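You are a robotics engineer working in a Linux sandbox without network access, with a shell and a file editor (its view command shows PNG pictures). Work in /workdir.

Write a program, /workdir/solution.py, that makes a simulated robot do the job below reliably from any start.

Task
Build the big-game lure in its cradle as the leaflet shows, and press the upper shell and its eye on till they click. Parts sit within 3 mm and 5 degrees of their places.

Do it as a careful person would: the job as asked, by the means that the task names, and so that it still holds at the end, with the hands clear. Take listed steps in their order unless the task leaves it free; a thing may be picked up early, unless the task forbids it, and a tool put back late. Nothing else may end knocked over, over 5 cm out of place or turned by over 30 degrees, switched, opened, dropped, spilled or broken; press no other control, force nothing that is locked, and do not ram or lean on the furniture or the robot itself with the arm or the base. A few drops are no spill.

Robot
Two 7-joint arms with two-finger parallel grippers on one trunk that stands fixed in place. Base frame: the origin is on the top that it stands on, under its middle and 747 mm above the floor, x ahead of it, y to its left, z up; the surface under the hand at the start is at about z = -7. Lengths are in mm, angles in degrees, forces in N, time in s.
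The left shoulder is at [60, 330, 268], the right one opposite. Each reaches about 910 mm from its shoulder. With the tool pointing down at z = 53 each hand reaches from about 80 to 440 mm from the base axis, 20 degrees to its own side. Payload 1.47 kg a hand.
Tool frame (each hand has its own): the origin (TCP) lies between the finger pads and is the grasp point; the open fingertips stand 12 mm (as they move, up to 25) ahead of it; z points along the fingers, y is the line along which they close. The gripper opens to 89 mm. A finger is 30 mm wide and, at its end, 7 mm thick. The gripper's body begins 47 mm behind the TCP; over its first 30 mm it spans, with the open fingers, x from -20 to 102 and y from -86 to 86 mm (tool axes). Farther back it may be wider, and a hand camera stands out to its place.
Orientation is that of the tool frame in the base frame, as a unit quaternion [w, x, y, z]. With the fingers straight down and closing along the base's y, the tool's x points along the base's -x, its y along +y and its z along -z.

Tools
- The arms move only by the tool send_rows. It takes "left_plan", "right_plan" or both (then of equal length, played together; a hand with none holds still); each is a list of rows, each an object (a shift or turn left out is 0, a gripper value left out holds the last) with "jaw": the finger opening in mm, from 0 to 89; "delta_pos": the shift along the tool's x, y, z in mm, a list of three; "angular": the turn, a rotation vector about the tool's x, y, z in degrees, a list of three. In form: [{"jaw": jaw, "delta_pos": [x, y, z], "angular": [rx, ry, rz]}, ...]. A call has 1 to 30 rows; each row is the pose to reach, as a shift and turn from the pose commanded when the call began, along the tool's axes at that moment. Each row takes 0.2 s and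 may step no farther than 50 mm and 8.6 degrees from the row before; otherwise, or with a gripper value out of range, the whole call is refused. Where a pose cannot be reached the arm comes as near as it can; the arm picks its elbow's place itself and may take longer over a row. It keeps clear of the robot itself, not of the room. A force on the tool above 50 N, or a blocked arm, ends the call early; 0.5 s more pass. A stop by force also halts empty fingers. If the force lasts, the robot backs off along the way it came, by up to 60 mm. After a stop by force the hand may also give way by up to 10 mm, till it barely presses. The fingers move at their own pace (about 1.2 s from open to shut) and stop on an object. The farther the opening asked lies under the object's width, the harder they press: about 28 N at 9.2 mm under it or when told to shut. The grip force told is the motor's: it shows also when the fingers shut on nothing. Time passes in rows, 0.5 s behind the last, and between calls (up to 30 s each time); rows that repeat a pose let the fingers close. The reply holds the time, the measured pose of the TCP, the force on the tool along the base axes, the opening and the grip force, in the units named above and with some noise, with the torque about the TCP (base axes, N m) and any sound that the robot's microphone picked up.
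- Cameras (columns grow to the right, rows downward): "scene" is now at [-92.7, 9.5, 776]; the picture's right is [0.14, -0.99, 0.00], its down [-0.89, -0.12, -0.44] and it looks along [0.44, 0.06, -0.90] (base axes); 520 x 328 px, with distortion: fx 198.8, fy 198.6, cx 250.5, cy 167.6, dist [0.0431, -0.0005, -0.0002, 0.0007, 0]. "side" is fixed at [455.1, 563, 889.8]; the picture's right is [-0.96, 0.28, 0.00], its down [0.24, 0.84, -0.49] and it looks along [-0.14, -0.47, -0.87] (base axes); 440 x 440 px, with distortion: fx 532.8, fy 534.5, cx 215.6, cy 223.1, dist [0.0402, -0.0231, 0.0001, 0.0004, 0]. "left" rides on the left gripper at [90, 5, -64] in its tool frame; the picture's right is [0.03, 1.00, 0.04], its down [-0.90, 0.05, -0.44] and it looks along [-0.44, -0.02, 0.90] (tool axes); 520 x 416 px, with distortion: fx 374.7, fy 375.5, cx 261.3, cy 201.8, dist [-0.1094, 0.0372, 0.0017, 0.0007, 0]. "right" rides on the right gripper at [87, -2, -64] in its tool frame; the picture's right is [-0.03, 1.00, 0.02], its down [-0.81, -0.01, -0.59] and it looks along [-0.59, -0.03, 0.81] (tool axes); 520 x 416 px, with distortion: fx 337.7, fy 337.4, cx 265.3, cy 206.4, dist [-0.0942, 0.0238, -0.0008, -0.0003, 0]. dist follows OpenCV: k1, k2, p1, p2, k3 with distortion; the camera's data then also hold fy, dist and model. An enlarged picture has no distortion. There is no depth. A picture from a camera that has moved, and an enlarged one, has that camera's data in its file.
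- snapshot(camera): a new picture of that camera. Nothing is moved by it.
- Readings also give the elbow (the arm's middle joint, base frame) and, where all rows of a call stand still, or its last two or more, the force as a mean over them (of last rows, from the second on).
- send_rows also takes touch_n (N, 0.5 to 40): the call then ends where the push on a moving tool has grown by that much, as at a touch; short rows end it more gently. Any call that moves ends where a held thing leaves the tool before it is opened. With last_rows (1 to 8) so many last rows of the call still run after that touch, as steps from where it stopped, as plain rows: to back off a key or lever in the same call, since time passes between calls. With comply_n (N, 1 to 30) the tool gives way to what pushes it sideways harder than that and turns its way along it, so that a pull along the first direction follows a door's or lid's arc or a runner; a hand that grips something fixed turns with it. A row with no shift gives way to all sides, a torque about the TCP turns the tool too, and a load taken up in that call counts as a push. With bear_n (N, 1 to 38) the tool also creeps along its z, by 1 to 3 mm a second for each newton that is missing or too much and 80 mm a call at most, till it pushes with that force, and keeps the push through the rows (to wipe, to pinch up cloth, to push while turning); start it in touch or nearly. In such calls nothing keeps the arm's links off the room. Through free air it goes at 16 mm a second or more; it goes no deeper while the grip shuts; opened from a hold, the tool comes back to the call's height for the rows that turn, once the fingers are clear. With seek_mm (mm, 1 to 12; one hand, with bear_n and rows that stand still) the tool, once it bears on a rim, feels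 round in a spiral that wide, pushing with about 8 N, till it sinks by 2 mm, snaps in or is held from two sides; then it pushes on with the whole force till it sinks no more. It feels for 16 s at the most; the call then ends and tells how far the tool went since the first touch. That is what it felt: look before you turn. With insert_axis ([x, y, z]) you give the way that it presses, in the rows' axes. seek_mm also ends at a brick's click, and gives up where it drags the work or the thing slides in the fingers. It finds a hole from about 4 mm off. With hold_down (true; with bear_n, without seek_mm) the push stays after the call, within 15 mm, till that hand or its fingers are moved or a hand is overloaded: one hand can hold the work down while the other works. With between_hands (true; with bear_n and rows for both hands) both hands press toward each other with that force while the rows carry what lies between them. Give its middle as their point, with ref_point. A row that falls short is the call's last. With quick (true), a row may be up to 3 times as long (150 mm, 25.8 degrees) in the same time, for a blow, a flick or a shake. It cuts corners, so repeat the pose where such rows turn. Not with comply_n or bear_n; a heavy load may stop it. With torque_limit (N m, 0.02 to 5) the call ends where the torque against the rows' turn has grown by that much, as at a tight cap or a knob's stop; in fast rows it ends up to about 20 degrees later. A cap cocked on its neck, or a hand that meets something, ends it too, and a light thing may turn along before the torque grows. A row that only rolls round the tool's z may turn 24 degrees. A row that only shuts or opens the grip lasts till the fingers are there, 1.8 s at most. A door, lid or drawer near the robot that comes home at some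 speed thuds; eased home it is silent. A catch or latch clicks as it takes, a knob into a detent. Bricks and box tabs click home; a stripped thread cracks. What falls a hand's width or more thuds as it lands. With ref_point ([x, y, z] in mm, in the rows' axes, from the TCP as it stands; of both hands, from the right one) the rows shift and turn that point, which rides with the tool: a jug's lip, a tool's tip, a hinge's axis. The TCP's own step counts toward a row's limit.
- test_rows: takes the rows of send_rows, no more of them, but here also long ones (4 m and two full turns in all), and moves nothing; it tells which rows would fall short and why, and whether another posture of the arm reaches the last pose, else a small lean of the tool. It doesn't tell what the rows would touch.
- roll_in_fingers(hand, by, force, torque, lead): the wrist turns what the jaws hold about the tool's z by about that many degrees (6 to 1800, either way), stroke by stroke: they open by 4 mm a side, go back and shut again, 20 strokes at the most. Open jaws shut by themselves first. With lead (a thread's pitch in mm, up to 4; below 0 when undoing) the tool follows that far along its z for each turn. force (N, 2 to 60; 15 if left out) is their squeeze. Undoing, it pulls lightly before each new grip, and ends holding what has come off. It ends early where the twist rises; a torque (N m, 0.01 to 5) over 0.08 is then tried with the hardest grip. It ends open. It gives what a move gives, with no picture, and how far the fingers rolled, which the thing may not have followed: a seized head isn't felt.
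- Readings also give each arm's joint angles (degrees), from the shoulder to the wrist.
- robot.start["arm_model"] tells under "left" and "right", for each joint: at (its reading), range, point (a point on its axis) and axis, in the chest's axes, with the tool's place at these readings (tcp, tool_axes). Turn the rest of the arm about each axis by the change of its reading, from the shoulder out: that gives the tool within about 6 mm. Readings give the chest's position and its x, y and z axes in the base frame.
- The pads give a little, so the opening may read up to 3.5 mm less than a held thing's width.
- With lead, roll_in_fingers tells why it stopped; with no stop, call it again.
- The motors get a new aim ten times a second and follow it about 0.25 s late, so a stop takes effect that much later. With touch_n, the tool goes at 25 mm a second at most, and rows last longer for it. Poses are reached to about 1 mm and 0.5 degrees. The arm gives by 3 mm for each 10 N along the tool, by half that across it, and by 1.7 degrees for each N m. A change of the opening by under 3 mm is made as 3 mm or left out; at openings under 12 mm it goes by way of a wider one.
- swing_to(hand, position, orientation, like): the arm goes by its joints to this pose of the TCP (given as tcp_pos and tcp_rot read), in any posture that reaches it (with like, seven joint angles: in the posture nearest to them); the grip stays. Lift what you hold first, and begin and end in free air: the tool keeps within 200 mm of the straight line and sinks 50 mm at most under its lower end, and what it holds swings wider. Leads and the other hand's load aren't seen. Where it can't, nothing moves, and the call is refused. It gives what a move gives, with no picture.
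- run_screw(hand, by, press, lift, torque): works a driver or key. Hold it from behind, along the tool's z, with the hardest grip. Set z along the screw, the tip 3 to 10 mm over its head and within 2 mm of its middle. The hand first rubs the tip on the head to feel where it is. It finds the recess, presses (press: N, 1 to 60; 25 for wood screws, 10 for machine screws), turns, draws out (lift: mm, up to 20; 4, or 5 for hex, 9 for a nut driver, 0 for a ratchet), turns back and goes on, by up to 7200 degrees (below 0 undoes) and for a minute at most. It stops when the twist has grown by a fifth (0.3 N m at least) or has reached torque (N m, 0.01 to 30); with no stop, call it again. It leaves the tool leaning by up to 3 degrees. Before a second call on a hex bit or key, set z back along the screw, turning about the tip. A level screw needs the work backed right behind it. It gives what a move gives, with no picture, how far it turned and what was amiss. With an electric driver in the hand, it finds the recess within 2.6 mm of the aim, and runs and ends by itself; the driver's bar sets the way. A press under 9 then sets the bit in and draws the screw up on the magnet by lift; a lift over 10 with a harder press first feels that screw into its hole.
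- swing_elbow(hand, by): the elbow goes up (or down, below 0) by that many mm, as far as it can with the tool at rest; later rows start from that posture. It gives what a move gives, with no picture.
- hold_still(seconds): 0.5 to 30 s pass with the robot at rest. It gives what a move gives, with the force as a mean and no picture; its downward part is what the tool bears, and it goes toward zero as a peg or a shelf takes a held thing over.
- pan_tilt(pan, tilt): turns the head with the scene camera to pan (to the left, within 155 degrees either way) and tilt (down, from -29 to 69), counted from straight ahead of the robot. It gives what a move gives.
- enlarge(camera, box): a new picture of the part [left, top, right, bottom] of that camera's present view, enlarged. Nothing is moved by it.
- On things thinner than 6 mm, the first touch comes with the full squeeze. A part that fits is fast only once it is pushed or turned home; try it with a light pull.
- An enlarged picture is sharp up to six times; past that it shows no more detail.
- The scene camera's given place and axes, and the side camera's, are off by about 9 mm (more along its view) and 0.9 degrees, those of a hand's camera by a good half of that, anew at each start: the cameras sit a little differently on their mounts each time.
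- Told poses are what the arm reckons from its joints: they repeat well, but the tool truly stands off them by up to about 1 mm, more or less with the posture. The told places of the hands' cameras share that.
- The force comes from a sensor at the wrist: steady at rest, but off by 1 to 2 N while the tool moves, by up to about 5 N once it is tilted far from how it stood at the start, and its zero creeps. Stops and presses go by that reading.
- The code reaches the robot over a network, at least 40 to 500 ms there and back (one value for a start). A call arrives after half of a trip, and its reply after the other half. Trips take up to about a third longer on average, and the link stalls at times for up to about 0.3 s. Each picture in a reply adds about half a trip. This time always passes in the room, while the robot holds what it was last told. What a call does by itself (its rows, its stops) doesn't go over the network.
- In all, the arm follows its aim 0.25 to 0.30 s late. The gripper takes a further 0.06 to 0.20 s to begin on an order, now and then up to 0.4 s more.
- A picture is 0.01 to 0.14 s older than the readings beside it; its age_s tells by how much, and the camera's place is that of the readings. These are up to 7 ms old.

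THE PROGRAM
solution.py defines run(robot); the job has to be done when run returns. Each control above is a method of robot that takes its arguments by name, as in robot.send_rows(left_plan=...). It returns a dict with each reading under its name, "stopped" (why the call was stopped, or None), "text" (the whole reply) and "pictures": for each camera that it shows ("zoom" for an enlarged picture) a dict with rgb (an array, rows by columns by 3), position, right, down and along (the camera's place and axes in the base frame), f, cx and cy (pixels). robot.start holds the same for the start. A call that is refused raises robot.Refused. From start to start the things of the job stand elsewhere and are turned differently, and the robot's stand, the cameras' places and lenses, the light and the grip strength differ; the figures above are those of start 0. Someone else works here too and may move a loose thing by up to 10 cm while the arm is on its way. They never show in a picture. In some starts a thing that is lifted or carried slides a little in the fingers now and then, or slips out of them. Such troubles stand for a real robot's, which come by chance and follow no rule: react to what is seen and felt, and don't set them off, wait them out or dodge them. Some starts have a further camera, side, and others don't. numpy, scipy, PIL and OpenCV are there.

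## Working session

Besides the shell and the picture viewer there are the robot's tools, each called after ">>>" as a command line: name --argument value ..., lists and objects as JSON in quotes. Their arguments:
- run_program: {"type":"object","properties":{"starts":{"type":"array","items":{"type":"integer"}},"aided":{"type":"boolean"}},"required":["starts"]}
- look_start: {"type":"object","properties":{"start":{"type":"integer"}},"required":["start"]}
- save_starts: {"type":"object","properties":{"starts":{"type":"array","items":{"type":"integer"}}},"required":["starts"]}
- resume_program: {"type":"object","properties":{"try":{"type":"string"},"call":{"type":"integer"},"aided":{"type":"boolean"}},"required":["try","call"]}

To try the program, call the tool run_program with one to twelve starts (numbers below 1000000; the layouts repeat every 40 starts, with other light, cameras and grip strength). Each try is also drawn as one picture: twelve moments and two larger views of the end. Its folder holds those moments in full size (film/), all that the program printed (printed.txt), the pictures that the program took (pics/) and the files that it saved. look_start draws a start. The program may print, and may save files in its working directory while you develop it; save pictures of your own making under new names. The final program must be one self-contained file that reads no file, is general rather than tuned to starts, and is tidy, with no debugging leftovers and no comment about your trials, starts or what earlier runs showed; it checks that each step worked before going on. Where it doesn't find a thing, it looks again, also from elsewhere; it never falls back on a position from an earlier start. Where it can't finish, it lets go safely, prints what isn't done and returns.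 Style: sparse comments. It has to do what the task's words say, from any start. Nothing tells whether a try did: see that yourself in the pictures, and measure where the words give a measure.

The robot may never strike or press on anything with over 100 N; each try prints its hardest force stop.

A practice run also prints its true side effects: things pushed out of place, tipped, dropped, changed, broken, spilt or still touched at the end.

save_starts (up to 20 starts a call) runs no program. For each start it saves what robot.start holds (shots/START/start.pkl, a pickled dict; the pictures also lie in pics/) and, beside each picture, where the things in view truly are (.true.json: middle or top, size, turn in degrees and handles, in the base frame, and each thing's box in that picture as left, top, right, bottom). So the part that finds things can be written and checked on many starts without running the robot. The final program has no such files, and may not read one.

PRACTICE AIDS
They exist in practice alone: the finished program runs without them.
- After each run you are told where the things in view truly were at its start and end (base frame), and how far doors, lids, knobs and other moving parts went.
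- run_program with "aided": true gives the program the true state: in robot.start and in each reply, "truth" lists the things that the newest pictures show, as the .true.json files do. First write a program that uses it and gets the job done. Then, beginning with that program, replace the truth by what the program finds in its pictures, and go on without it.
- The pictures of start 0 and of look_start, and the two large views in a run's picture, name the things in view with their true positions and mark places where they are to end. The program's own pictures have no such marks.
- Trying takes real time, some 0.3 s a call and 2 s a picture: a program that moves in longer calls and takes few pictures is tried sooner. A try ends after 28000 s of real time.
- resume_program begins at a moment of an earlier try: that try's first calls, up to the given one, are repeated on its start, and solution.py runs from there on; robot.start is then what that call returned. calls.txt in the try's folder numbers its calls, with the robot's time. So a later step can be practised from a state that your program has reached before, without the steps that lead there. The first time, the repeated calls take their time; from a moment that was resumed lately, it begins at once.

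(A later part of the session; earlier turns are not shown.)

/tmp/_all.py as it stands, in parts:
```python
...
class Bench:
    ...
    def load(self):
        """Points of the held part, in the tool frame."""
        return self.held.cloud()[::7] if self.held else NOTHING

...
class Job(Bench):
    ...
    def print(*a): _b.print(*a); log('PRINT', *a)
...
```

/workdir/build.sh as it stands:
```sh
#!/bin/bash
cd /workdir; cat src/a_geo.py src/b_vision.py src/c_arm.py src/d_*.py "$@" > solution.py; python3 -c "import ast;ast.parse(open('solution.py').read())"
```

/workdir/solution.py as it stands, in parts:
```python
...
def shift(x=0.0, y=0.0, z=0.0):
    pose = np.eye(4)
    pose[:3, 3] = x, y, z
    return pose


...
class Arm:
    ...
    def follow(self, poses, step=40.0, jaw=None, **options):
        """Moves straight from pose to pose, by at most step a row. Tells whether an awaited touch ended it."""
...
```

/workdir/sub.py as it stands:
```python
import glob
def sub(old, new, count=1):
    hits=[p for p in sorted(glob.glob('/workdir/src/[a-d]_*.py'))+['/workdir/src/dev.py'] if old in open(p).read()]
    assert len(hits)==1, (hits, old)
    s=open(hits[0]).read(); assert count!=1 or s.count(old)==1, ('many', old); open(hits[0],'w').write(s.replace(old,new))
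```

>>> run_program --starts '[1018,1019,1017,1020,1014,1035,1004,1016]' --aided true

```text
start 1018: the program ran to its end; ended at 1076 s after 584 calls; force stops 0; side effects: none; picture: runs/028_start1018/film.png
truly, at the start (base frame, mm): lure cradle middle [261.0, 58.0, 6.0], turned 41.0 degrees; lower lure shell middle [272.0, 334.0, 11.0], turned -86.0 degrees; brass weight middle [339.0, -361.0, 13.0], turned 17.0 degrees; brass weight middle [260.0, -347.0, 13.0], turned -144.0 degrees; brass weight middle [329.0, -376.0, 13.0], turned -109.0 degrees; lure rattle middle [251.0, -290.0, 13.0], turned -101.0 degrees; lure rattle middle [218.0, -210.0, 13.0], turned -136.0 degrees; hook hanger middle [203.0, -156.0, 2.0], turned -7.0 degrees; hook hanger middle [194.0, -278.0, 12.0], turned -108.0 degrees; hook hanger middle [268.0, -161.0, 12.0], turned -178.0 degrees; diving lip middle [323.0, -328.0, 17.0], turned -101.0 degrees; upper lure shell middle [386.0, 352.0, 9.0], turned -82.0 degrees; lure eye middle [206.0, -335.0, 13.0], turned -101.0 degrees; orange t-shirt middle [312.0, -549.0, 23.0], its own corners (two of the hem, then the upper outer ends) [[309.0, -628.0, -8.0], [307.0, -556.0, -8.0], [415.0, -511.0, -8.0], [230.0, -596.0, -8.0]], the middle of its top edge [343.0, -469.0, -4.0], 21% lying open; lure leaflet middle [562.0, 102.0, 123.0], turned -97.0 degrees; lure fittings board middle [278.0, -263.0, 1.0], turned -101.0 degrees
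truly, at the end (base frame, mm): lure cradle middle [261.0, 58.0, 6.0], turned 41.0 degrees; lower lure shell middle [258.0, 64.0, 22.0], turned 41.0 degrees; brass weight middle [246.0, 40.0, 25.0], turned 57.0 degrees; brass weight middle [265.0, 54.0, 25.0], turned -98.0 degrees; brass weight middle [227.0, 28.0, 25.0], turned -81.0 degrees; lure rattle middle [284.0, 99.0, 25.0], turned 144.0 degrees; lure rattle middle [261.0, 82.0, 25.0], turned 156.0 degrees; hook hanger middle [294.0, 64.0, 24.0], turned -50.0 degrees; hook hanger middle [185.0, 0.0, 24.0], turned -138.0 degrees; hook hanger middle [331.0, 128.0, 24.0], turned 41.0 degrees; diving lip middle [332.0, 96.0, 26.0], turned -9.0 degrees; upper lure shell middle [258.0, 64.0, 36.0], turned 41.0 degrees; lure eye middle [314.0, 116.0, 46.0], turned 28.0 degrees; orange t-shirt middle [312.0, -549.0, 23.0], its own corners (two of the hem, then the upper outer ends) [[309.0, -628.0, -8.0], [307.0, -556.0, -8.0], [415.0, -511.0, -8.0], [230.0, -596.0, -8.0]], the middle of its top edge [343.0, -469.0, -4.0], 21% lying open; lure body board middle [327.0, 338.0, -5.0], turned -91.0 degrees; lure fittings board middle [278.0, -263.0, 1.0], turned -101.0 degrees
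The lure is built.

start 1019: the program ran to its end; ended at 955 s after 762 calls; force stops 0; side effects: none; picture: runs/028_start1019/film.png
truly, at the start (base frame, mm): lure cradle middle [257.0, -191.0, 9.0], turned 40.0 degrees; lower lure shell middle [354.0, 152.0, 16.0], turned 98.0 degrees; brass weight middle [286.0, -359.0, 7.0], turned -159.0 degrees; brass weight middle [223.0, -386.0, 15.0], turned -20.0 degrees; brass weight middle [191.0, -533.0, 7.0], turned 53.0 degrees; lure rattle middle [357.0, -420.0, 15.0], turned -87.0 degrees; lure rattle middle [322.0, -413.0, 15.0], turned 62.0 degrees; hook hanger middle [329.0, -365.0, 14.0], turned 95.0 degrees; hook hanger middle [264.0, -503.0, 14.0], turned 137.0 degrees; hook hanger middle [255.0, -416.0, 14.0], turned -91.0 degrees; diving lip middle [359.0, -516.0, 19.0], turned -72.0 degrees; upper lure shell middle [193.0, 136.0, 13.0], turned -167.0 degrees; lure eye middle [234.0, -555.0, 14.0], turned -90.0 degrees; lure leaflet middle [556.0, -62.0, 127.0], turned -89.0 degrees; folded orange t-shirt middle [66.0, -728.0, 25.0], turned -91.0 degrees; folded orange t-shirt middle [76.0, -724.0, 4.0], turned -94.0 degrees
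truly, at the end (base frame, mm): lure cradle middle [257.0, -191.0, 9.0], turned 40.0 degrees; lower lure shell middle [253.0, -185.0, 25.0], turned 40.0 degrees; brass weight middle [241.0, -208.0, 28.0], turned -121.0 degrees; brass weight middle [259.0, -195.0, 28.0], turned 45.0 degrees; brass weight middle [222.0, -220.0, 28.0], turned -168.0 degrees; lure rattle middle [279.0, -150.0, 28.0], turned -29.0 degrees; lure rattle middle [256.0, -167.0, 28.0], turned 162.0 degrees; hook hanger middle [327.0, -123.0, 27.0], turned 40.0 degrees; hook hanger middle [288.0, -185.0, 27.0], turned -51.0 degrees; hook hanger middle [180.0, -246.0, 27.0], turned -139.0 degrees; diving lip middle [327.0, -155.0, 29.0], turned -10.0 degrees; upper lure shell middle [253.0, -185.0, 39.0], turned 40.0 degrees; lure eye middle [309.0, -134.0, 49.0], turned 2.0 degrees; lure fittings board middle [288.0, -472.0, 4.0], turned -90.0 degrees; lure body board middle [298.0, 132.0, -1.0], turned -76.0 degrees; orange t-shirt middle [341.0, -752.0, 26.0], its own corners (two of the hem, then the upper outer ends) [[343.0, -831.0, -4.0], [337.0, -759.0, -4.0], [442.0, -707.0, -5.0], [262.0, -804.0, -5.0]], the middle of its top edge [367.0, -670.0, -1.0], 21% lying open
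Trying again: the fingers missed the rattle.
Trying again: the hanger at -91 mm does not go in.
The lure is built.

start 1017: the program ran to its end; ended at 1176 s after 763 calls; force stops 0; side effects: none; picture: runs/028_start1017/film.png
truly, at the start (base frame, mm): lure cradle middle [195.0, 38.0, 12.0], turned 180.0 degrees; lower lure shell middle [208.0, 401.0, 18.0], turned 73.0 degrees; brass weight middle [179.0, -226.0, 3.0], turned -55.0 degrees; brass weight middle [331.0, -253.0, 19.0], turned 70.0 degrees; brass weight middle [288.0, -205.0, 19.0], turned -42.0 degrees; lure rattle middle [343.0, -171.0, 19.0], turned 173.0 degrees; lure rattle middle [221.0, -178.0, 19.0], turned -79.0 degrees; hook hanger middle [286.0, -331.0, 17.0], turned 71.0 degrees; hook hanger middle [313.0, -142.0, 8.0], turned -180.0 degrees; hook hanger middle [197.0, -309.0, 8.0], turned 167.0 degrees; diving lip middle [335.0, -296.0, 22.0], turned -80.0 degrees; upper lure shell middle [272.0, 373.0, 16.0], turned -123.0 degrees; lure eye middle [245.0, -345.0, 18.0], turned -81.0 degrees; lure leaflet middle [543.0, 76.0, 130.0], turned -82.0 degrees; orange t-shirt middle [376.0, -516.0, 29.0], its own corners (two of the hem, then the upper outer ends) [[387.0, -594.0, -1.0], [372.0, -524.0, -1.0], [470.0, -459.0, -2.0], [304.0, -577.0, -2.0]], the middle of its top edge [391.0, -431.0, 2.0], 21% lying open; lure fittings board middle [286.0, -260.0, 7.0], turned -81.0 degrees
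truly, at the end (base frame, mm): lure cradle middle [195.0, 38.0, 12.0], turned 180.0 degrees; lower lure shell middle [197.0, 30.0, 28.0], turned 180.0 degrees; brass weight middle [199.0, 41.0, 31.0], turned -173.0 degrees; brass weight middle [244.0, 36.0, 31.0], turned 44.0 degrees; brass weight middle [221.0, 39.0, 31.0], turned -86.0 degrees; lure rattle middle [183.0, 18.0, 31.0], turned -149.0 degrees; lure rattle middle [156.0, 21.0, 31.0], turned 121.0 degrees; hook hanger middle [171.0, 53.0, 30.0], turned 90.0 degrees; hook hanger middle [102.0, 30.0, 30.0], turned -180.0 degrees; hook hanger middle [292.0, 29.0, 30.0], turned -1.0 degrees; diving lip middle [122.0, 54.0, 32.0], turned 127.0 degrees; upper lure shell middle [197.0, 30.0, 42.0], turned 180.0 degrees; lure eye middle [122.0, 27.0, 51.0], turned 32.0 degrees; orange t-shirt middle [376.0, -516.0, 29.0], its own corners (two of the hem, then the upper outer ends) [[387.0, -594.0, -1.0], [372.0, -524.0, -1.0], [470.0, -459.0, -2.0], [304.0, -577.0, -2.0]], the middle of its top edge [391.0, -431.0, 2.0], 21% lying open; lure body board middle [240.0, 388.0, 2.0], turned -97.0 degrees; folded orange t-shirt middle [100.0, -527.0, 28.0], turned -84.0 degrees
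Trying again: the part slipped out of the fingers.
Trying again: the part slipped out of the fingers.
Trying again: the hanger is not where it was.
Trying again: the hanger is not where it was.
The lure is built.

start 1020: the program ran to its end; ended at 947 s after 647 calls; force stops 0; side effects: none; picture: runs/028_start1020/film.png
truly, at the start (base frame, mm): lure cradle middle [223.0, 136.0, 10.0], turned 9.0 degrees; lower lure shell middle [179.0, 421.0, 16.0], turned 102.0 degrees; brass weight middle [258.0, -145.0, 7.0], turned -169.0 degrees; brass weight middle [338.0, -136.0, 16.0], turned -83.0 degrees; brass weight middle [264.0, -254.0, 1.0], turned 86.0 degrees; lure rattle middle [463.0, -287.0, 7.0], turned -115.0 degrees; lure rattle middle [386.0, -98.0, 7.0], turned 4.0 degrees; hook hanger middle [415.0, -196.0, 18.0], turned 180.0 degrees; hook hanger middle [319.0, -338.0, 6.0], turned -104.0 degrees; hook hanger middle [355.0, -276.0, 15.0], turned -52.0 degrees; diving lip middle [410.0, -296.0, 20.0], turned -78.0 degrees; upper lure shell middle [284.0, 398.0, 14.0], turned 124.0 degrees; lure eye middle [304.0, -292.0, 15.0], turned 69.0 degrees; lure leaflet middle [556.0, 69.0, 128.0], turned -79.0 degrees; folded orange t-shirt middle [211.0, -515.0, 26.0], turned -77.0 degrees; folded orange t-shirt middle [220.0, -509.0, 5.0], turned -80.0 degrees
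truly, at the end (base frame, mm): lure cradle middle [223.0, 136.0, 10.0], turned 9.0 degrees; lower lure shell middle [223.0, 144.0, 26.0], turned 9.0 degrees; brass weight middle [201.0, 131.0, 29.0], turned 145.0 degrees; brass weight middle [178.0, 130.0, 29.0], turned -33.0 degrees; brass weight middle [223.0, 132.0, 29.0], turned -103.0 degrees; lure rattle middle [234.0, 157.0, 29.0], turned -51.0 degrees; lure rattle middle [262.0, 160.0, 29.0], turned -27.0 degrees; hook hanger middle [129.0, 129.0, 28.0], turned -172.0 degrees; hook hanger middle [316.0, 158.0, 28.0], turned 9.0 degrees; hook hanger middle [252.0, 125.0, 28.0], turned -80.0 degrees; diving lip middle [300.0, 132.0, 30.0], turned -43.0 degrees; upper lure shell middle [223.0, 144.0, 40.0], turned 9.0 degrees; lure eye middle [296.0, 158.0, 49.0], turned 127.0 degrees; folded orange t-shirt middle [211.0, -515.0, 26.0], turned -77.0 degrees; lure body board middle [253.0, 366.0, 0.0], turned -72.0 degrees; folded orange t-shirt middle [220.0, -509.0, 5.0], turned -80.0 degrees
Trying again: the weight is not where it was.
The lure is built.

start 1014: the program ran to its end; ended at 776 s after 616 calls; force stops 0; side effects: none; picture: runs/028_start1014/film.png
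truly, at the start (base frame, mm): lure cradle middle [273.0, -97.0, 8.0], turned 18.0 degrees; lower lure shell middle [190.0, 178.0, 13.0], turned 57.0 degrees; brass weight middle [372.0, -215.0, 5.0], turned -18.0 degrees; brass weight middle [424.0, -272.0, 15.0], turned -100.0 degrees; brass weight middle [417.0, -379.0, 15.0], turned -137.0 degrees; lure rattle middle [374.0, -364.0, 15.0], turned -44.0 degrees; lure rattle middle [469.0, -314.0, 5.0], turned 46.0 degrees; hook hanger middle [404.0, -214.0, 4.0], turned -92.0 degrees; hook hanger middle [441.0, -195.0, 4.0], turned 92.0 degrees; hook hanger middle [386.0, -410.0, 14.0], turned 92.0 degrees; diving lip middle [442.0, -363.0, 19.0], turned -77.0 degrees; upper lure shell middle [308.0, 227.0, 12.0], turned -77.0 degrees; lure eye middle [349.0, -413.0, 15.0], turned -77.0 degrees; lure leaflet middle [539.0, 137.0, 125.0], turned -74.0 degrees; orange t-shirt middle [515.0, -573.0, 25.0], its own corners (two of the hem, then the upper outer ends) [[538.0, -648.0, -6.0], [512.0, -581.0, -6.0], [598.0, -501.0, -6.0], [453.0, -644.0, -6.0]], the middle of its top edge [516.0, -486.0, -2.0], 21% lying open; folded orange t-shirt middle [244.0, -628.0, 24.0], turned -75.0 degrees
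truly, at the end (base frame, mm): lure cradle middle [273.0, -97.0, 8.0], turned 18.0 degrees; lower lure shell middle [272.0, -89.0, 24.0], turned 18.0 degrees; brass weight middle [273.0, -101.0, 27.0], turned -16.0 degrees; brass weight middle [229.0, -111.0, 27.0], turned -46.0 degrees; brass weight middle [251.0, -107.0, 27.0], turned -118.0 degrees; lure rattle middle [309.0, -67.0, 27.0], turned -29.0 degrees; lure rattle middle [281.0, -74.0, 27.0], turned 106.0 degrees; hook hanger middle [180.0, -119.0, 26.0], turned -162.0 degrees; hook hanger middle [304.0, -104.0, 26.0], turned -73.0 degrees; hook hanger middle [364.0, -60.0, 26.0], turned 18.0 degrees; diving lip middle [352.0, -89.0, 28.0], turned -33.0 degrees; upper lure shell middle [272.0, -89.0, 38.0], turned 18.0 degrees; lure eye middle [344.0, -63.0, 48.0], turned -13.0 degrees; folded orange t-shirt middle [244.0, -628.0, 24.0], turned -75.0 degrees; folded orange t-shirt middle [253.0, -621.0, 3.0], turned -77.0 degrees; lure body board middle [260.0, 210.0, -3.0], turned -71.0 degrees
Trying again: the part slipped out of the fingers.
The lure is built.

start 1035: the program ran to its end; ended at 1024 s after 687 calls; force stops 0; side effects: none; picture: runs/028_start1035/film.png
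truly, at the start (base frame, mm): lure cradle middle [258.0, -1.0, 16.0], turned -41.0 degrees; lower lure shell middle [307.0, 252.0, 21.0], turned -77.0 degrees; brass weight middle [330.0, -223.0, 16.0], turned 115.0 degrees; brass weight middle [383.0, -210.0, 22.0], turned 103.0 degrees; brass weight middle [259.0, -341.0, 22.0], turned 143.0 degrees; lure rattle middle [402.0, -297.0, 7.0], turned 84.0 degrees; lure rattle middle [399.0, -266.0, 8.0], turned 78.0 degrees; hook hanger middle [285.0, -167.0, 21.0], turned 86.0 degrees; hook hanger middle [383.0, -237.0, 21.0], turned 30.0 degrees; hook hanger middle [238.0, -258.0, 21.0], turned -147.0 degrees; diving lip middle [330.0, -314.0, 26.0], turned -96.0 degrees; upper lure shell middle [383.0, 275.0, 19.0], turned 86.0 degrees; lure eye middle [235.0, -328.0, 21.0], turned -99.0 degrees; orange t-shirt middle [333.0, -554.0, 31.0], its own corners (two of the hem, then the upper outer ends) [[330.0, -633.0, 1.0], [328.0, -561.0, 0.0], [436.0, -515.0, 0.0], [251.0, -601.0, 0.0]], the middle of its top edge [364.0, -473.0, 4.0], 21% lying open; lure leaflet middle [602.0, 72.0, 132.0], turned -93.0 degrees; lure fittings board middle [299.0, -265.0, 10.0], turned -99.0 degrees
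truly, at the end (base frame, mm): lure cradle middle [258.0, -1.0, 16.0], turned -41.0 degrees; lower lure shell middle [265.0, 5.0, 33.0], turned -41.0 degrees; brass weight middle [254.0, -3.0, 37.0], turned -121.0 degrees; brass weight middle [221.0, 35.0, 37.0], turned 142.0 degrees; brass weight middle [237.0, 16.0, 37.0], turned 53.0 degrees; lure rattle middle [284.0, 5.0, 37.0], turned -61.0 degrees; lure rattle middle [306.0, -17.0, 37.0], turned -150.0 degrees; hook hanger middle [345.0, -65.0, 36.0], turned -41.0 degrees; hook hanger middle [270.0, -33.0, 36.0], turned -132.0 degrees; hook hanger middle [185.0, 76.0, 36.0], turned 139.0 degrees; diving lip middle [311.0, -71.0, 38.0], turned -92.0 degrees; upper lure shell middle [265.0, 5.0, 49.0], turned -41.0 degrees; lure eye middle [330.0, -48.0, 60.0], turned -144.0 degrees; orange t-shirt middle [333.0, -554.0, 31.0], its own corners (two of the hem, then the upper outer ends) [[330.0, -633.0, 1.0], [328.0, -561.0, 0.0], [436.0, -515.0, 0.0], [251.0, -601.0, 0.0]], the middle of its top edge [364.0, -473.0, 4.0], 21% lying open; lure body board middle [359.0, 270.0, 3.0], turned -77.0 degrees; lure fittings board middle [299.0, -265.0, 10.0], turned -99.0 degrees
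Trying again: the part slipped out of the fingers.
The lure is built.

start 1004: the program ran to its end; ended at 1177 s after 735 calls; force stops 0; side effects: none; picture: runs/028_start1004/film.png
truly, at the start (base frame, mm): lure cradle middle [266.0, -196.0, 15.0], turned 105.0 degrees; lower lure shell middle [164.0, 161.0, 19.0], turned 126.0 degrees; brass weight middle [425.0, -451.0, 20.0], turned -44.0 degrees; brass weight middle [309.0, -407.0, 20.0], turned -106.0 degrees; brass weight middle [311.0, -368.0, 20.0], turned -100.0 degrees; lure rattle middle [395.0, -356.0, 20.0], turned 33.0 degrees; lure rattle middle [350.0, -392.0, 23.0], turned 167.0 degrees; hook hanger middle [436.0, -526.0, 19.0], turned 9.0 degrees; hook hanger middle [269.0, -489.0, 11.0], turned 108.0 degrees; hook hanger middle [375.0, -454.0, 19.0], turned -168.0 degrees; diving lip middle [408.0, -515.0, 24.0], turned -85.0 degrees; upper lure shell middle [319.0, 118.0, 18.0], turned 96.0 degrees; lure eye middle [324.0, -542.0, 18.0], turned -79.0 degrees; lure leaflet middle [581.0, -129.0, 131.0], turned -85.0 degrees; lure fittings board middle [359.0, -455.0, 7.0], turned -79.0 degrees; lure body board middle [265.0, 112.0, 2.0], turned -84.0 degrees
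truly, at the end (base frame, mm): lure cradle middle [266.0, -196.0, 15.0], turned 105.0 degrees; lower lure shell middle [259.0, -197.0, 32.0], turned 105.0 degrees; brass weight middle [272.0, -196.0, 36.0], turned 66.0 degrees; brass weight middle [277.0, -220.0, 36.0], turned 5.0 degrees; brass weight middle [280.0, -246.0, 36.0], turned -62.0 degrees; lure rattle middle [236.0, -155.0, 36.0], turned 115.0 degrees; lure rattle middle [243.0, -187.0, 36.0], turned -175.0 degrees; hook hanger middle [287.0, -301.0, 35.0], turned -76.0 degrees; hook hanger middle [230.0, -93.0, 35.0], turned 106.0 degrees; hook hanger middle [276.0, -162.0, 35.0], turned 15.0 degrees; diving lip middle [262.0, -108.0, 37.0], turned 55.0 degrees; upper lure shell middle [259.0, -197.0, 49.0], turned 106.0 degrees; lure eye middle [233.0, -116.0, 59.0], turned 16.0 degrees; lure fittings board middle [359.0, -455.0, 7.0], turned -79.0 degrees; folded orange t-shirt middle [188.0, -758.0, 29.0], turned -80.0 degrees; folded orange t-shirt middle [198.0, -752.0, 8.0], turned -83.0 degrees
The lure is built.

start 1016: the program ran to its end; ended at 864 s after 544 calls; force stops 1, the hardest at 50 N; side effects: none; picture: runs/028_start1016/film.png
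truly, at the start (base frame, mm): lure cradle middle [295.0, 29.0, 17.0], turned 5.0 degrees; lower lure shell middle [377.0, 288.0, 22.0], turned 116.0 degrees; brass weight middle [300.0, -288.0, 23.0], turned 81.0 degrees; brass weight middle [344.0, -248.0, 23.0], turned 113.0 degrees; brass weight middle [363.0, -292.0, 23.0], turned -19.0 degrees; lure rattle middle [400.0, -172.0, 13.0], turned 86.0 degrees; lure rattle middle [344.0, -364.0, 23.0], turned -90.0 degrees; hook hanger middle [307.0, -201.0, 22.0], turned 123.0 degrees; hook hanger middle [232.0, -284.0, 12.0], turned 108.0 degrees; hook hanger middle [248.0, -358.0, 12.0], turned 88.0 degrees; diving lip middle [396.0, -339.0, 27.0], turned -99.0 degrees; upper lure shell middle [270.0, 237.0, 20.0], turned 91.0 degrees; lure eye middle [280.0, -372.0, 22.0], turned -87.0 degrees; orange t-shirt middle [410.0, -562.0, 32.0], its own corners (two of the hem, then the upper outer ends) [[419.0, -641.0, 1.0], [406.0, -570.0, 1.0], [506.0, -508.0, 1.0], [337.0, -621.0, 1.0]], the middle of its top edge [428.0, -478.0, 5.0], 21% lying open; lure leaflet middle [581.0, 131.0, 132.0], turned -96.0 degrees; lure fittings board middle [328.0, -291.0, 10.0], turned -87.0 degrees
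truly, at the end (base frame, mm): lure cradle middle [295.0, 29.0, 17.0], turned 5.0 degrees; lower lure shell middle [294.0, 39.0, 34.0], turned 4.0 degrees; brass weight middle [294.0, 26.0, 38.0], turned 68.0 degrees; brass weight middle [268.0, 26.0, 38.0], turned 93.0 degrees; brass weight middle [242.0, 27.0, 38.0], turned 35.0 degrees; lure rattle middle [308.0, 53.0, 38.0], turned 120.0 degrees; lure rattle middle [340.0, 53.0, 38.0], turned -54.0 degrees; hook hanger middle [401.0, 47.0, 37.0], turned 4.0 degrees; hook hanger middle [188.0, 30.0, 37.0], turned -175.0 degrees; hook hanger middle [326.0, 15.0, 37.0], turned -84.0 degrees; diving lip middle [381.0, 18.0, 38.0], turned -47.0 degrees; upper lure shell middle [294.0, 39.0, 50.0], turned 4.0 degrees; lure eye middle [378.0, 48.0, 61.0], turned 111.0 degrees; orange t-shirt middle [410.0, -562.0, 32.0], its own corners (two of the hem, then the upper outer ends) [[419.0, -641.0, 1.0], [406.0, -570.0, 1.0], [506.0, -508.0, 1.0], [337.0, -621.0, 1.0]], the middle of its top edge [428.0, -478.0, 5.0], 21% lying open; folded orange t-shirt middle [134.0, -565.0, 31.0], turned -86.0 degrees; lure body board middle [338.0, 265.0, 4.0], turned -73.0 degrees
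Trying again: the left arm did not arrive (stopped in row 1 (left hand): the force on the tool passed its limit at 50 N (the readings are from after the stop); the commanded pose is now the measured one).
The lure is built.
```

```bash
cd /workdir; for d in runs/028_start*; do echo $d; grep -E "OFF|drag|PRINT" $d/log.txt | cut -c1-130; done
```

```text
runs/028_start1004
1170 OFF 0.82 [0.02 -1.26 18.00|-0.0 0.0 0.1]
1177 PRINT The lure is built.
runs/028_start1014
606 PRINT Trying again: the part slipped out of the fingers.
731 OFF 0.81 [1.45 -0.26 16.16|0.0 0.0 0.2]
740   drag from [272.20 -87.40 68.70|-179.7 -0.0 107.6] [0.2 0.9 0.4]
742   drag to [270.30 -87.30 69.00|-179.7 -0.0 107.6] [ 0.2  1.  -0.1]
745 OFF 0.76 [1.59 -0.33 16.16|-0.0 0.0 0.2]
755   drag from [271.70 -87.40 68.60|180.0 -0.2 108.1] [0.1 0.9 0.5]
756   drag to [269.70 -88.60 69.00|180.0 -0.2 108.1] [0.2 1.2 0. ]
760 OFF 0.81 [1.42 0.15 16.17|0.0 -0.0 -0.0]
769   drag from [272.30 -87.10 68.80|179.9 -0.1 108.0] [0.1 0.7 0.6]
770   drag to [270.20 -88.10 68.90|179.9 -0.1 108.0] [0.2 0.9 0.1]
776 PRINT The lure is built.
runs/028_start1016
687 PRINT Trying again: the left arm did not arrive (stopped in row 1 (left hand): the force on the tool passed its limit at 50 N 
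858 OFF 0.81 [0.25 0.57 17.84|-0.0 0.0 -0.1]
864 PRINT The lure is built.
runs/028_start1017
269 PRINT Trying again: the part slipped out of the fingers.
707 PRINT Trying again: the part slipped out of the fingers.
722 PRINT Trying again: the hanger is not where it was.
799 PRINT Trying again: the hanger is not where it was.
1128 OFF 0.84 [-1.65 0.58 15.85|-0.0 -0.0 0.6]
1138   drag from [197.50 27.30 72.00|180.0 0.0 90.1] [ 0.1 -0.2  0.6]
1140   drag to [196.20 27.10 72.20|180.0 0.0 90.1] [-0.1  0.   0.6]
1143 OFF 0.82 [-1.41 0.57 15.85|-0.0 -0.0 0.6]
1153   drag from [196.80 28.20 72.10|179.8 0.1 90.0] [ 0.1 -0.6  0.9]
1154   drag to [195.80 28.10 72.10|179.7 0.0 90.2] [-0.1 -0.1  0.5]
1158 OFF 0.83 [-1.45 0.26 15.85|-0.0 -0.0 0.3]
1168   drag from [197.40 27.60 72.20|179.9 0.1 90.0] [ 0.2 -0.2  0.3]
1170   drag to [196.70 27.70 71.90|179.9 0.1 90.0] [ 0.1 -0.1  0.2]
1176 PRINT The lure is built.
runs/028_start1018
1014 OFF 0.80 [1.66 -0.78 16.23|-0.0 0.0 0.3]
1027   drag from [257.90 66.10 66.60|-180.0 -0.1 -48.2] [0.7 1.2 0.7]
1029   drag to [256.60 65.00 66.90|-180.0 -0.1 -48.7] [0.4 1.1 0.4]
1034 OFF 0.79 [1.52 -0.79 16.23|-0.0 0.0 0.4]
1047   drag from [257.30 65.60 66.90|180.0 -0.3 -48.7] [0.6 1.3 1. ]
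1049   drag to [256.20 64.50 67.00|180.0 -0.3 -48.7] [0.9 1.2 0.3]
1054 OFF 0.81 [1.40 -0.99 16.23|-0.0 0.0 0.4]
1067   drag from [257.40 65.00 66.70|-179.8 -0.1 -48.8] [0.5 1.2 0.9]
1069   drag to [256.20 65.00 66.80|-179.8 -0.1 -48.8] [0.5 0.9 0.5]
1076 PRINT The lure is built.
runs/028_start1019
399 PRINT Trying again: the fingers missed the rattle.
656 PRINT Trying again: the hanger at -91 mm does not go in.
910 OFF 0.82 [1.25 -0.32 16.00|-0.0 -0.0 0.0]
920   drag from [252.30 -183.00 69.80|179.9 -0.3 -49.7] [ 0.  -0.3  0.4]
921   drag to [251.20 -184.10 69.50|179.8 -0.4 -49.7] [-0.1 -0.4  0.1]
924 OFF 0.83 [1.58 -0.26 16.00|-0.0 -0.0 0.1]
934   drag from [251.90 -183.20 69.70|179.7 0.0 -49.8] [-0.1 -0.5  0.3]
935   drag to [250.80 -184.30 69.70|179.7 0.0 -49.8] [ 0.  -0.5  0.2]
939 OFF 0.80 [1.31 -0.46 16.00|-0.0 -0.0 0.1]
948   drag from [252.30 -183.80 69.60|179.9 0.2 -49.7] [-0.3 -0.7  0.4]
949   drag to [251.40 -184.80 69.60|179.9 0.2 -49.7] [ 0.  -0.7  0.1]
955 PRINT The lure is built.
runs/028_start1020
335 PRINT Trying again: the weight is not where it was.
914 OFF 0.81 [0.97 0.31 15.81|-0.0 0.0 -0.2]
924   drag from [222.90 145.70 69.90|179.9 -0.1 -80.8] [0.4 0.5 0. ]
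925   drag to [221.80 145.70 70.10|179.9 -0.1 -80.8] [0.7 0.4 0. ]
929 OFF 0.79 [1.03 0.09 15.81|-0.0 0.0 -0.3]
938   drag from [223.10 145.80 70.00|180.0 -0.3 -81.1] [0.5 0.1 0.1]
940   drag to [222.10 145.80 69.80|180.0 -0.3 -81.1] [ 0.7  0.1 -0.4]
943 OFF 0.65 [0.78 -0.18 15.81|-0.0 0.0 -0.6]
947 PRINT The lure is built.
runs/028_start1035
648 PRINT Trying again: the part slipped out of the fingers.
977 OFF 0.80 [1.15 0.41 17.85|0.0 0.0 -0.0]
986   drag from [267.10 6.10 80.30|180.0 0.0 49.6] [-0.7 -0.2  0.8]
988   drag to [265.80 7.40 80.40|-179.9 -0.0 49.6] [-0.7  0.   0.3]
992 OFF 0.77 [1.01 0.66 17.85|0.0 0.0 -0.0]
1001   drag from [266.60 6.70 80.20|179.9 -0.2 48.7] [-0.8  0.1  0.8]
1003   drag to [265.80 7.50 80.50|179.9 -0.2 48.7] [-1.1  0.1  0.7]
1006 OFF 0.74 [1.07 0.68 17.85|0.0 -0.0 -0.1]
1016   drag from [267.40 7.00 80.40|180.0 0.0 48.8] [-0.9  0.1  0.9]
1017   drag to [266.30 6.80 80.40|180.0 0.0 48.8] [-0.6  0.2  0.6]
1024 PRINT The lure is built.
```

```bash
cd /workdir && awk '$1>=655 && $1<=760' runs/028_start1016/log.txt | cut -c1-230 | head -60; grep calibrated runs/028_start1016/log.txt runs/024_start1016/log.txt | cut -c1-200; python3 - <<'EOF'
import pickle
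_,_,C=pickle.load(open('/workdir/runs/028_start1016/calls.pkl','rb'))
for c in C:
    if c['name']=='send_rows' and 'after' in c and 676<c['after']['t']<692:
        p=c['args'].get('left_plan') or c['args'].get('right_plan'); a=c['after']
        print(a['t'],len(p),p[0],p[-1],{k:v for k,v in c['args'].items() if 'plan' not in k},a['left_tcp_pos'],a['left_ft_force'],a['left_opening'],(a['stopped'] or '')[:90])
EOF
```

```text
659   view 62 work 0.82 [-0.24 -0.49 -0.12|0.1 0.1 0.0]
659   view 63 CHECK weight at -50 mm 0.80 1.00 [0.22 0.1  0.48]
659   view 64 CHECK weight at -26 mm 0.76 1.00 [0.08 0.04 0.51]
659   view 65 CHECK weight at -2 mm 0.73 1.00 [0.41 0.1  0.45]
659   view 66 CHECK rattle at 14 mm 0.80 1.00 [0.17 0.06 0.29]
659   view 67 CHECK rattle at 44 mm 0.77 1.00 [0.22 0.07 0.58]
659   view 68 CHECK hanger at 91 mm 0.70 0.67 [0.16 0.17 0.17]
659   view 69 CHECK hanger at 28 mm 0.67 0.60 [0.46 0.15 0.06]
659   view 70 CHECK hanger at -91 mm 0.78 0.64 [0.11 0.28 0.42]
659   view 71 CHECK lip 0.68 1.00 [0.23 0.22 0.06]
659 plan upper shell left 1.76 tool [273.89 254.19 36.34|179.9 -0.9 90.3] grip [15.74 0.00 22.69|180.0 0.0 0.0] put [308.74 38.85 61.31|180.0 0.0 4.7]
667   view 72 examine upper shell 0.82 [269.89 236.68 9.15|-0.2 0.3 91.6] moved [-4.11 -1.95 -4.25] foot 8.73
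674   view 73 examine upper shell 0.82 [270.07 236.86 8.82|-0.3 0.1 91.4] moved [ 0.17  0.17 -0.33] foot 8.60
674 plan upper shell left 2.19 tool [269.65 248.98 33.85|179.7 -9.9 91.5] grip [12.07 0.00 25.05|180.0 -10.0 0.0] put [305.07 38.55 63.68|180.0 -10.0 4.7]
686 gripped 58.40 58.25 from 74.25 off [-0.04 -0.15 -0.26|-0.1 -0.0 -0.1] [-0.3 -0.4 -0.4]
687 REPLY {'stopped': 'stopped in row 1 (left hand): the force on the tool passed its limit at 50 N (the readings are from after the stop); the commanded pose is now the measured one'}
687 PRINT Trying again: the left arm did not arrive (stopped in row 1 (left hand): the force on the tool passed its limit at 50 N (the readings are from after the stop); the commanded pose is now the measured one).
699 lowered True -0.00 [-0.11 0.45 -0.02|0.1 0.1 -0.1] [-0.5 -0.4 -0.4]
704 plan upper shell left 3.70 tool [270.10 248.88 33.85|-179.8 10.0 -88.4] grip [12.07 -0.00 25.05|180.0 10.0 180.0] put [305.07 38.55 63.68|-180.0 10.0 -175.3]
709   view 74 examine upper shell 0.70 [270.52 236.37 8.99|0.4 0.3 91.5] moved [ 0.1  -0.39  0.19] foot 8.41
716   view 75 examine upper shell 0.82 [270.22 236.68 8.89|-0.1 0.1 91.0] moved [-0.38  0.26 -0.09] foot 8.87
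716 plan upper shell left 3.75 tool [269.99 248.76 33.93|-179.9 9.9 -89.0] grip [12.07 -0.00 25.05|180.0 10.0 180.0] put [305.07 38.55 63.68|-180.0 10.0 -175.3]
728 gripped 58.40 58.25 from 74.25 off [-0.38 -0.31 -0.81|-0.1 -0.4 -0.3] [-0.3 -0.6  0. ]
735 held upper 0.91 [0.07 0.16 0.17] [0.12 0.32 0.32] y 0.16
735   view 76 work 0.88 [-0.17 0.14 0.13|0.0 0.1 0.1]
754 swayed -4.75 [-0.5 -0.3 -1.1]
758 lowered True 0.98 [-0.52 0.27 -0.90|0.2 -0.0 -0.2] [-0.7 -0.7 -0.3]
runs/028_start1016/log.txt:81 calibrated [1.32 -2.53 -4.76|-0.3 0.5 0.3] [293.79 37.41 20.68|0.0 0.0 4.5] 1.05 0.25
runs/028_start1016/log.txt:172 calibrated [-1.55 -4.17 -7.74|0.0 -0.5 0.1] [293.78 37.37 20.90|0.0 0.0 4.5] 1.05 0.50
runs/024_start1016/log.txt:83 calibrated [1.14 -2.37 -5.10|-0.3 0.5 0.2] [293.62 37.51 20.88|0.0 0.0 4.5] 1.05 0.25
runs/024_start1016/log.txt:191 calibrated [-1.66 -4.32 -7.84|-0.0 -0.4 0.0] [231.88 40.76 20.78|0.0 0.0 4.7] 1.05 0.42
678.9 3 {'delta_pos': [-2.655, -2.187, -1.028], 'angular': [-0.074, 4.363, -0.651], 'jaw': 74.2526711429517} {'delta_pos': [-5.309, -4.374, -2.056], 'angular': [-0.148, 8.726, -1.301], 'jaw': 74.2526711429517} {} [269.5, 248.7, 102.9] [-0.4, -0.4, -0.8] 74.3 
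680.2 2 {'delta_pos': [-4.831, -0.252, 28.909], 'angular': [-0.077, 0.205, 0.073], 'jaw': 74.2526711429517} {'delta_pos': [-4.831, -0.252, 28.909], 'angular': [-0.077, 0.205, 0.073], 'jaw': 74.2526711429517} {} [268.7, 249.1, 73.5] [-0.4, -0.4, -0.6] 74.3 
684.1 15 {'delta_pos': [-0.489, 0.011, 2.808], 'angular': [0.006, 0.003, 0.006]} {'delta_pos': [-6.841, 0.157, 39.307], 'angular': [0.086, 0.046, 0.087]} {'touch_n': 6} [269.4, 249.0, 33.9] [-0.4, -0.5, -0.8] 74.3 
686.4 4 {'jaw': 62.752671142951705} {'jaw': 0.0} {} [269.5, 248.9, 34.1] [-0.3, -0.4, -0.4] 58.4 
687.4 8 {'delta_pos': [1.705, 0.042, -9.831], 'angular': [0.022, 0.011, 0.022]} {'delta_pos': [11.732, 0.502, -68.219], 'angular': [0.164, -0.159, 0.014]} {} [268.9, 249.0, 34.0] [-0.3, -0.5, -0.7] 58.4 stopped in row 1 (left hand): the force on the tool passed its limit at 50 N (the readings
688.5 1 {'jaw': 0.0} {'jaw': 0.0} {} [269.0, 248.9, 34.0] [-0.3, -0.5, -0.6] 58.4 
690.9 8 {'delta_pos': [1.7, 0.048, -9.749], 'angular': [-0.0, 0.0, -0.0]} {'delta_pos': [11.903, 0.339, -68.244], 'angular': [-0.0, 0.0, -0.0]} {} [268.7, 249.0, 103.6] [-0.2, -0.4, -1.3] 58.4 
```

```bash
cd /workdir && PYTHONPATH=. python3 - <<'EOF'
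from sub import sub
sub('''            self.arm.follow([shift(*(-off * self.lure[:3, 0])) @ self.arm.aim], 0.5)
''', '''            pressed = shift(z=-3) @ self.arm.aim
            self.arm.follow([pressed, shift(*(-off * self.lure[:3, 0])) @ pressed], 0.5)
''')
EOF
./build.sh src/dev.py; python3 -m py_compile solution.py && echo ok
```

```text
ok
```

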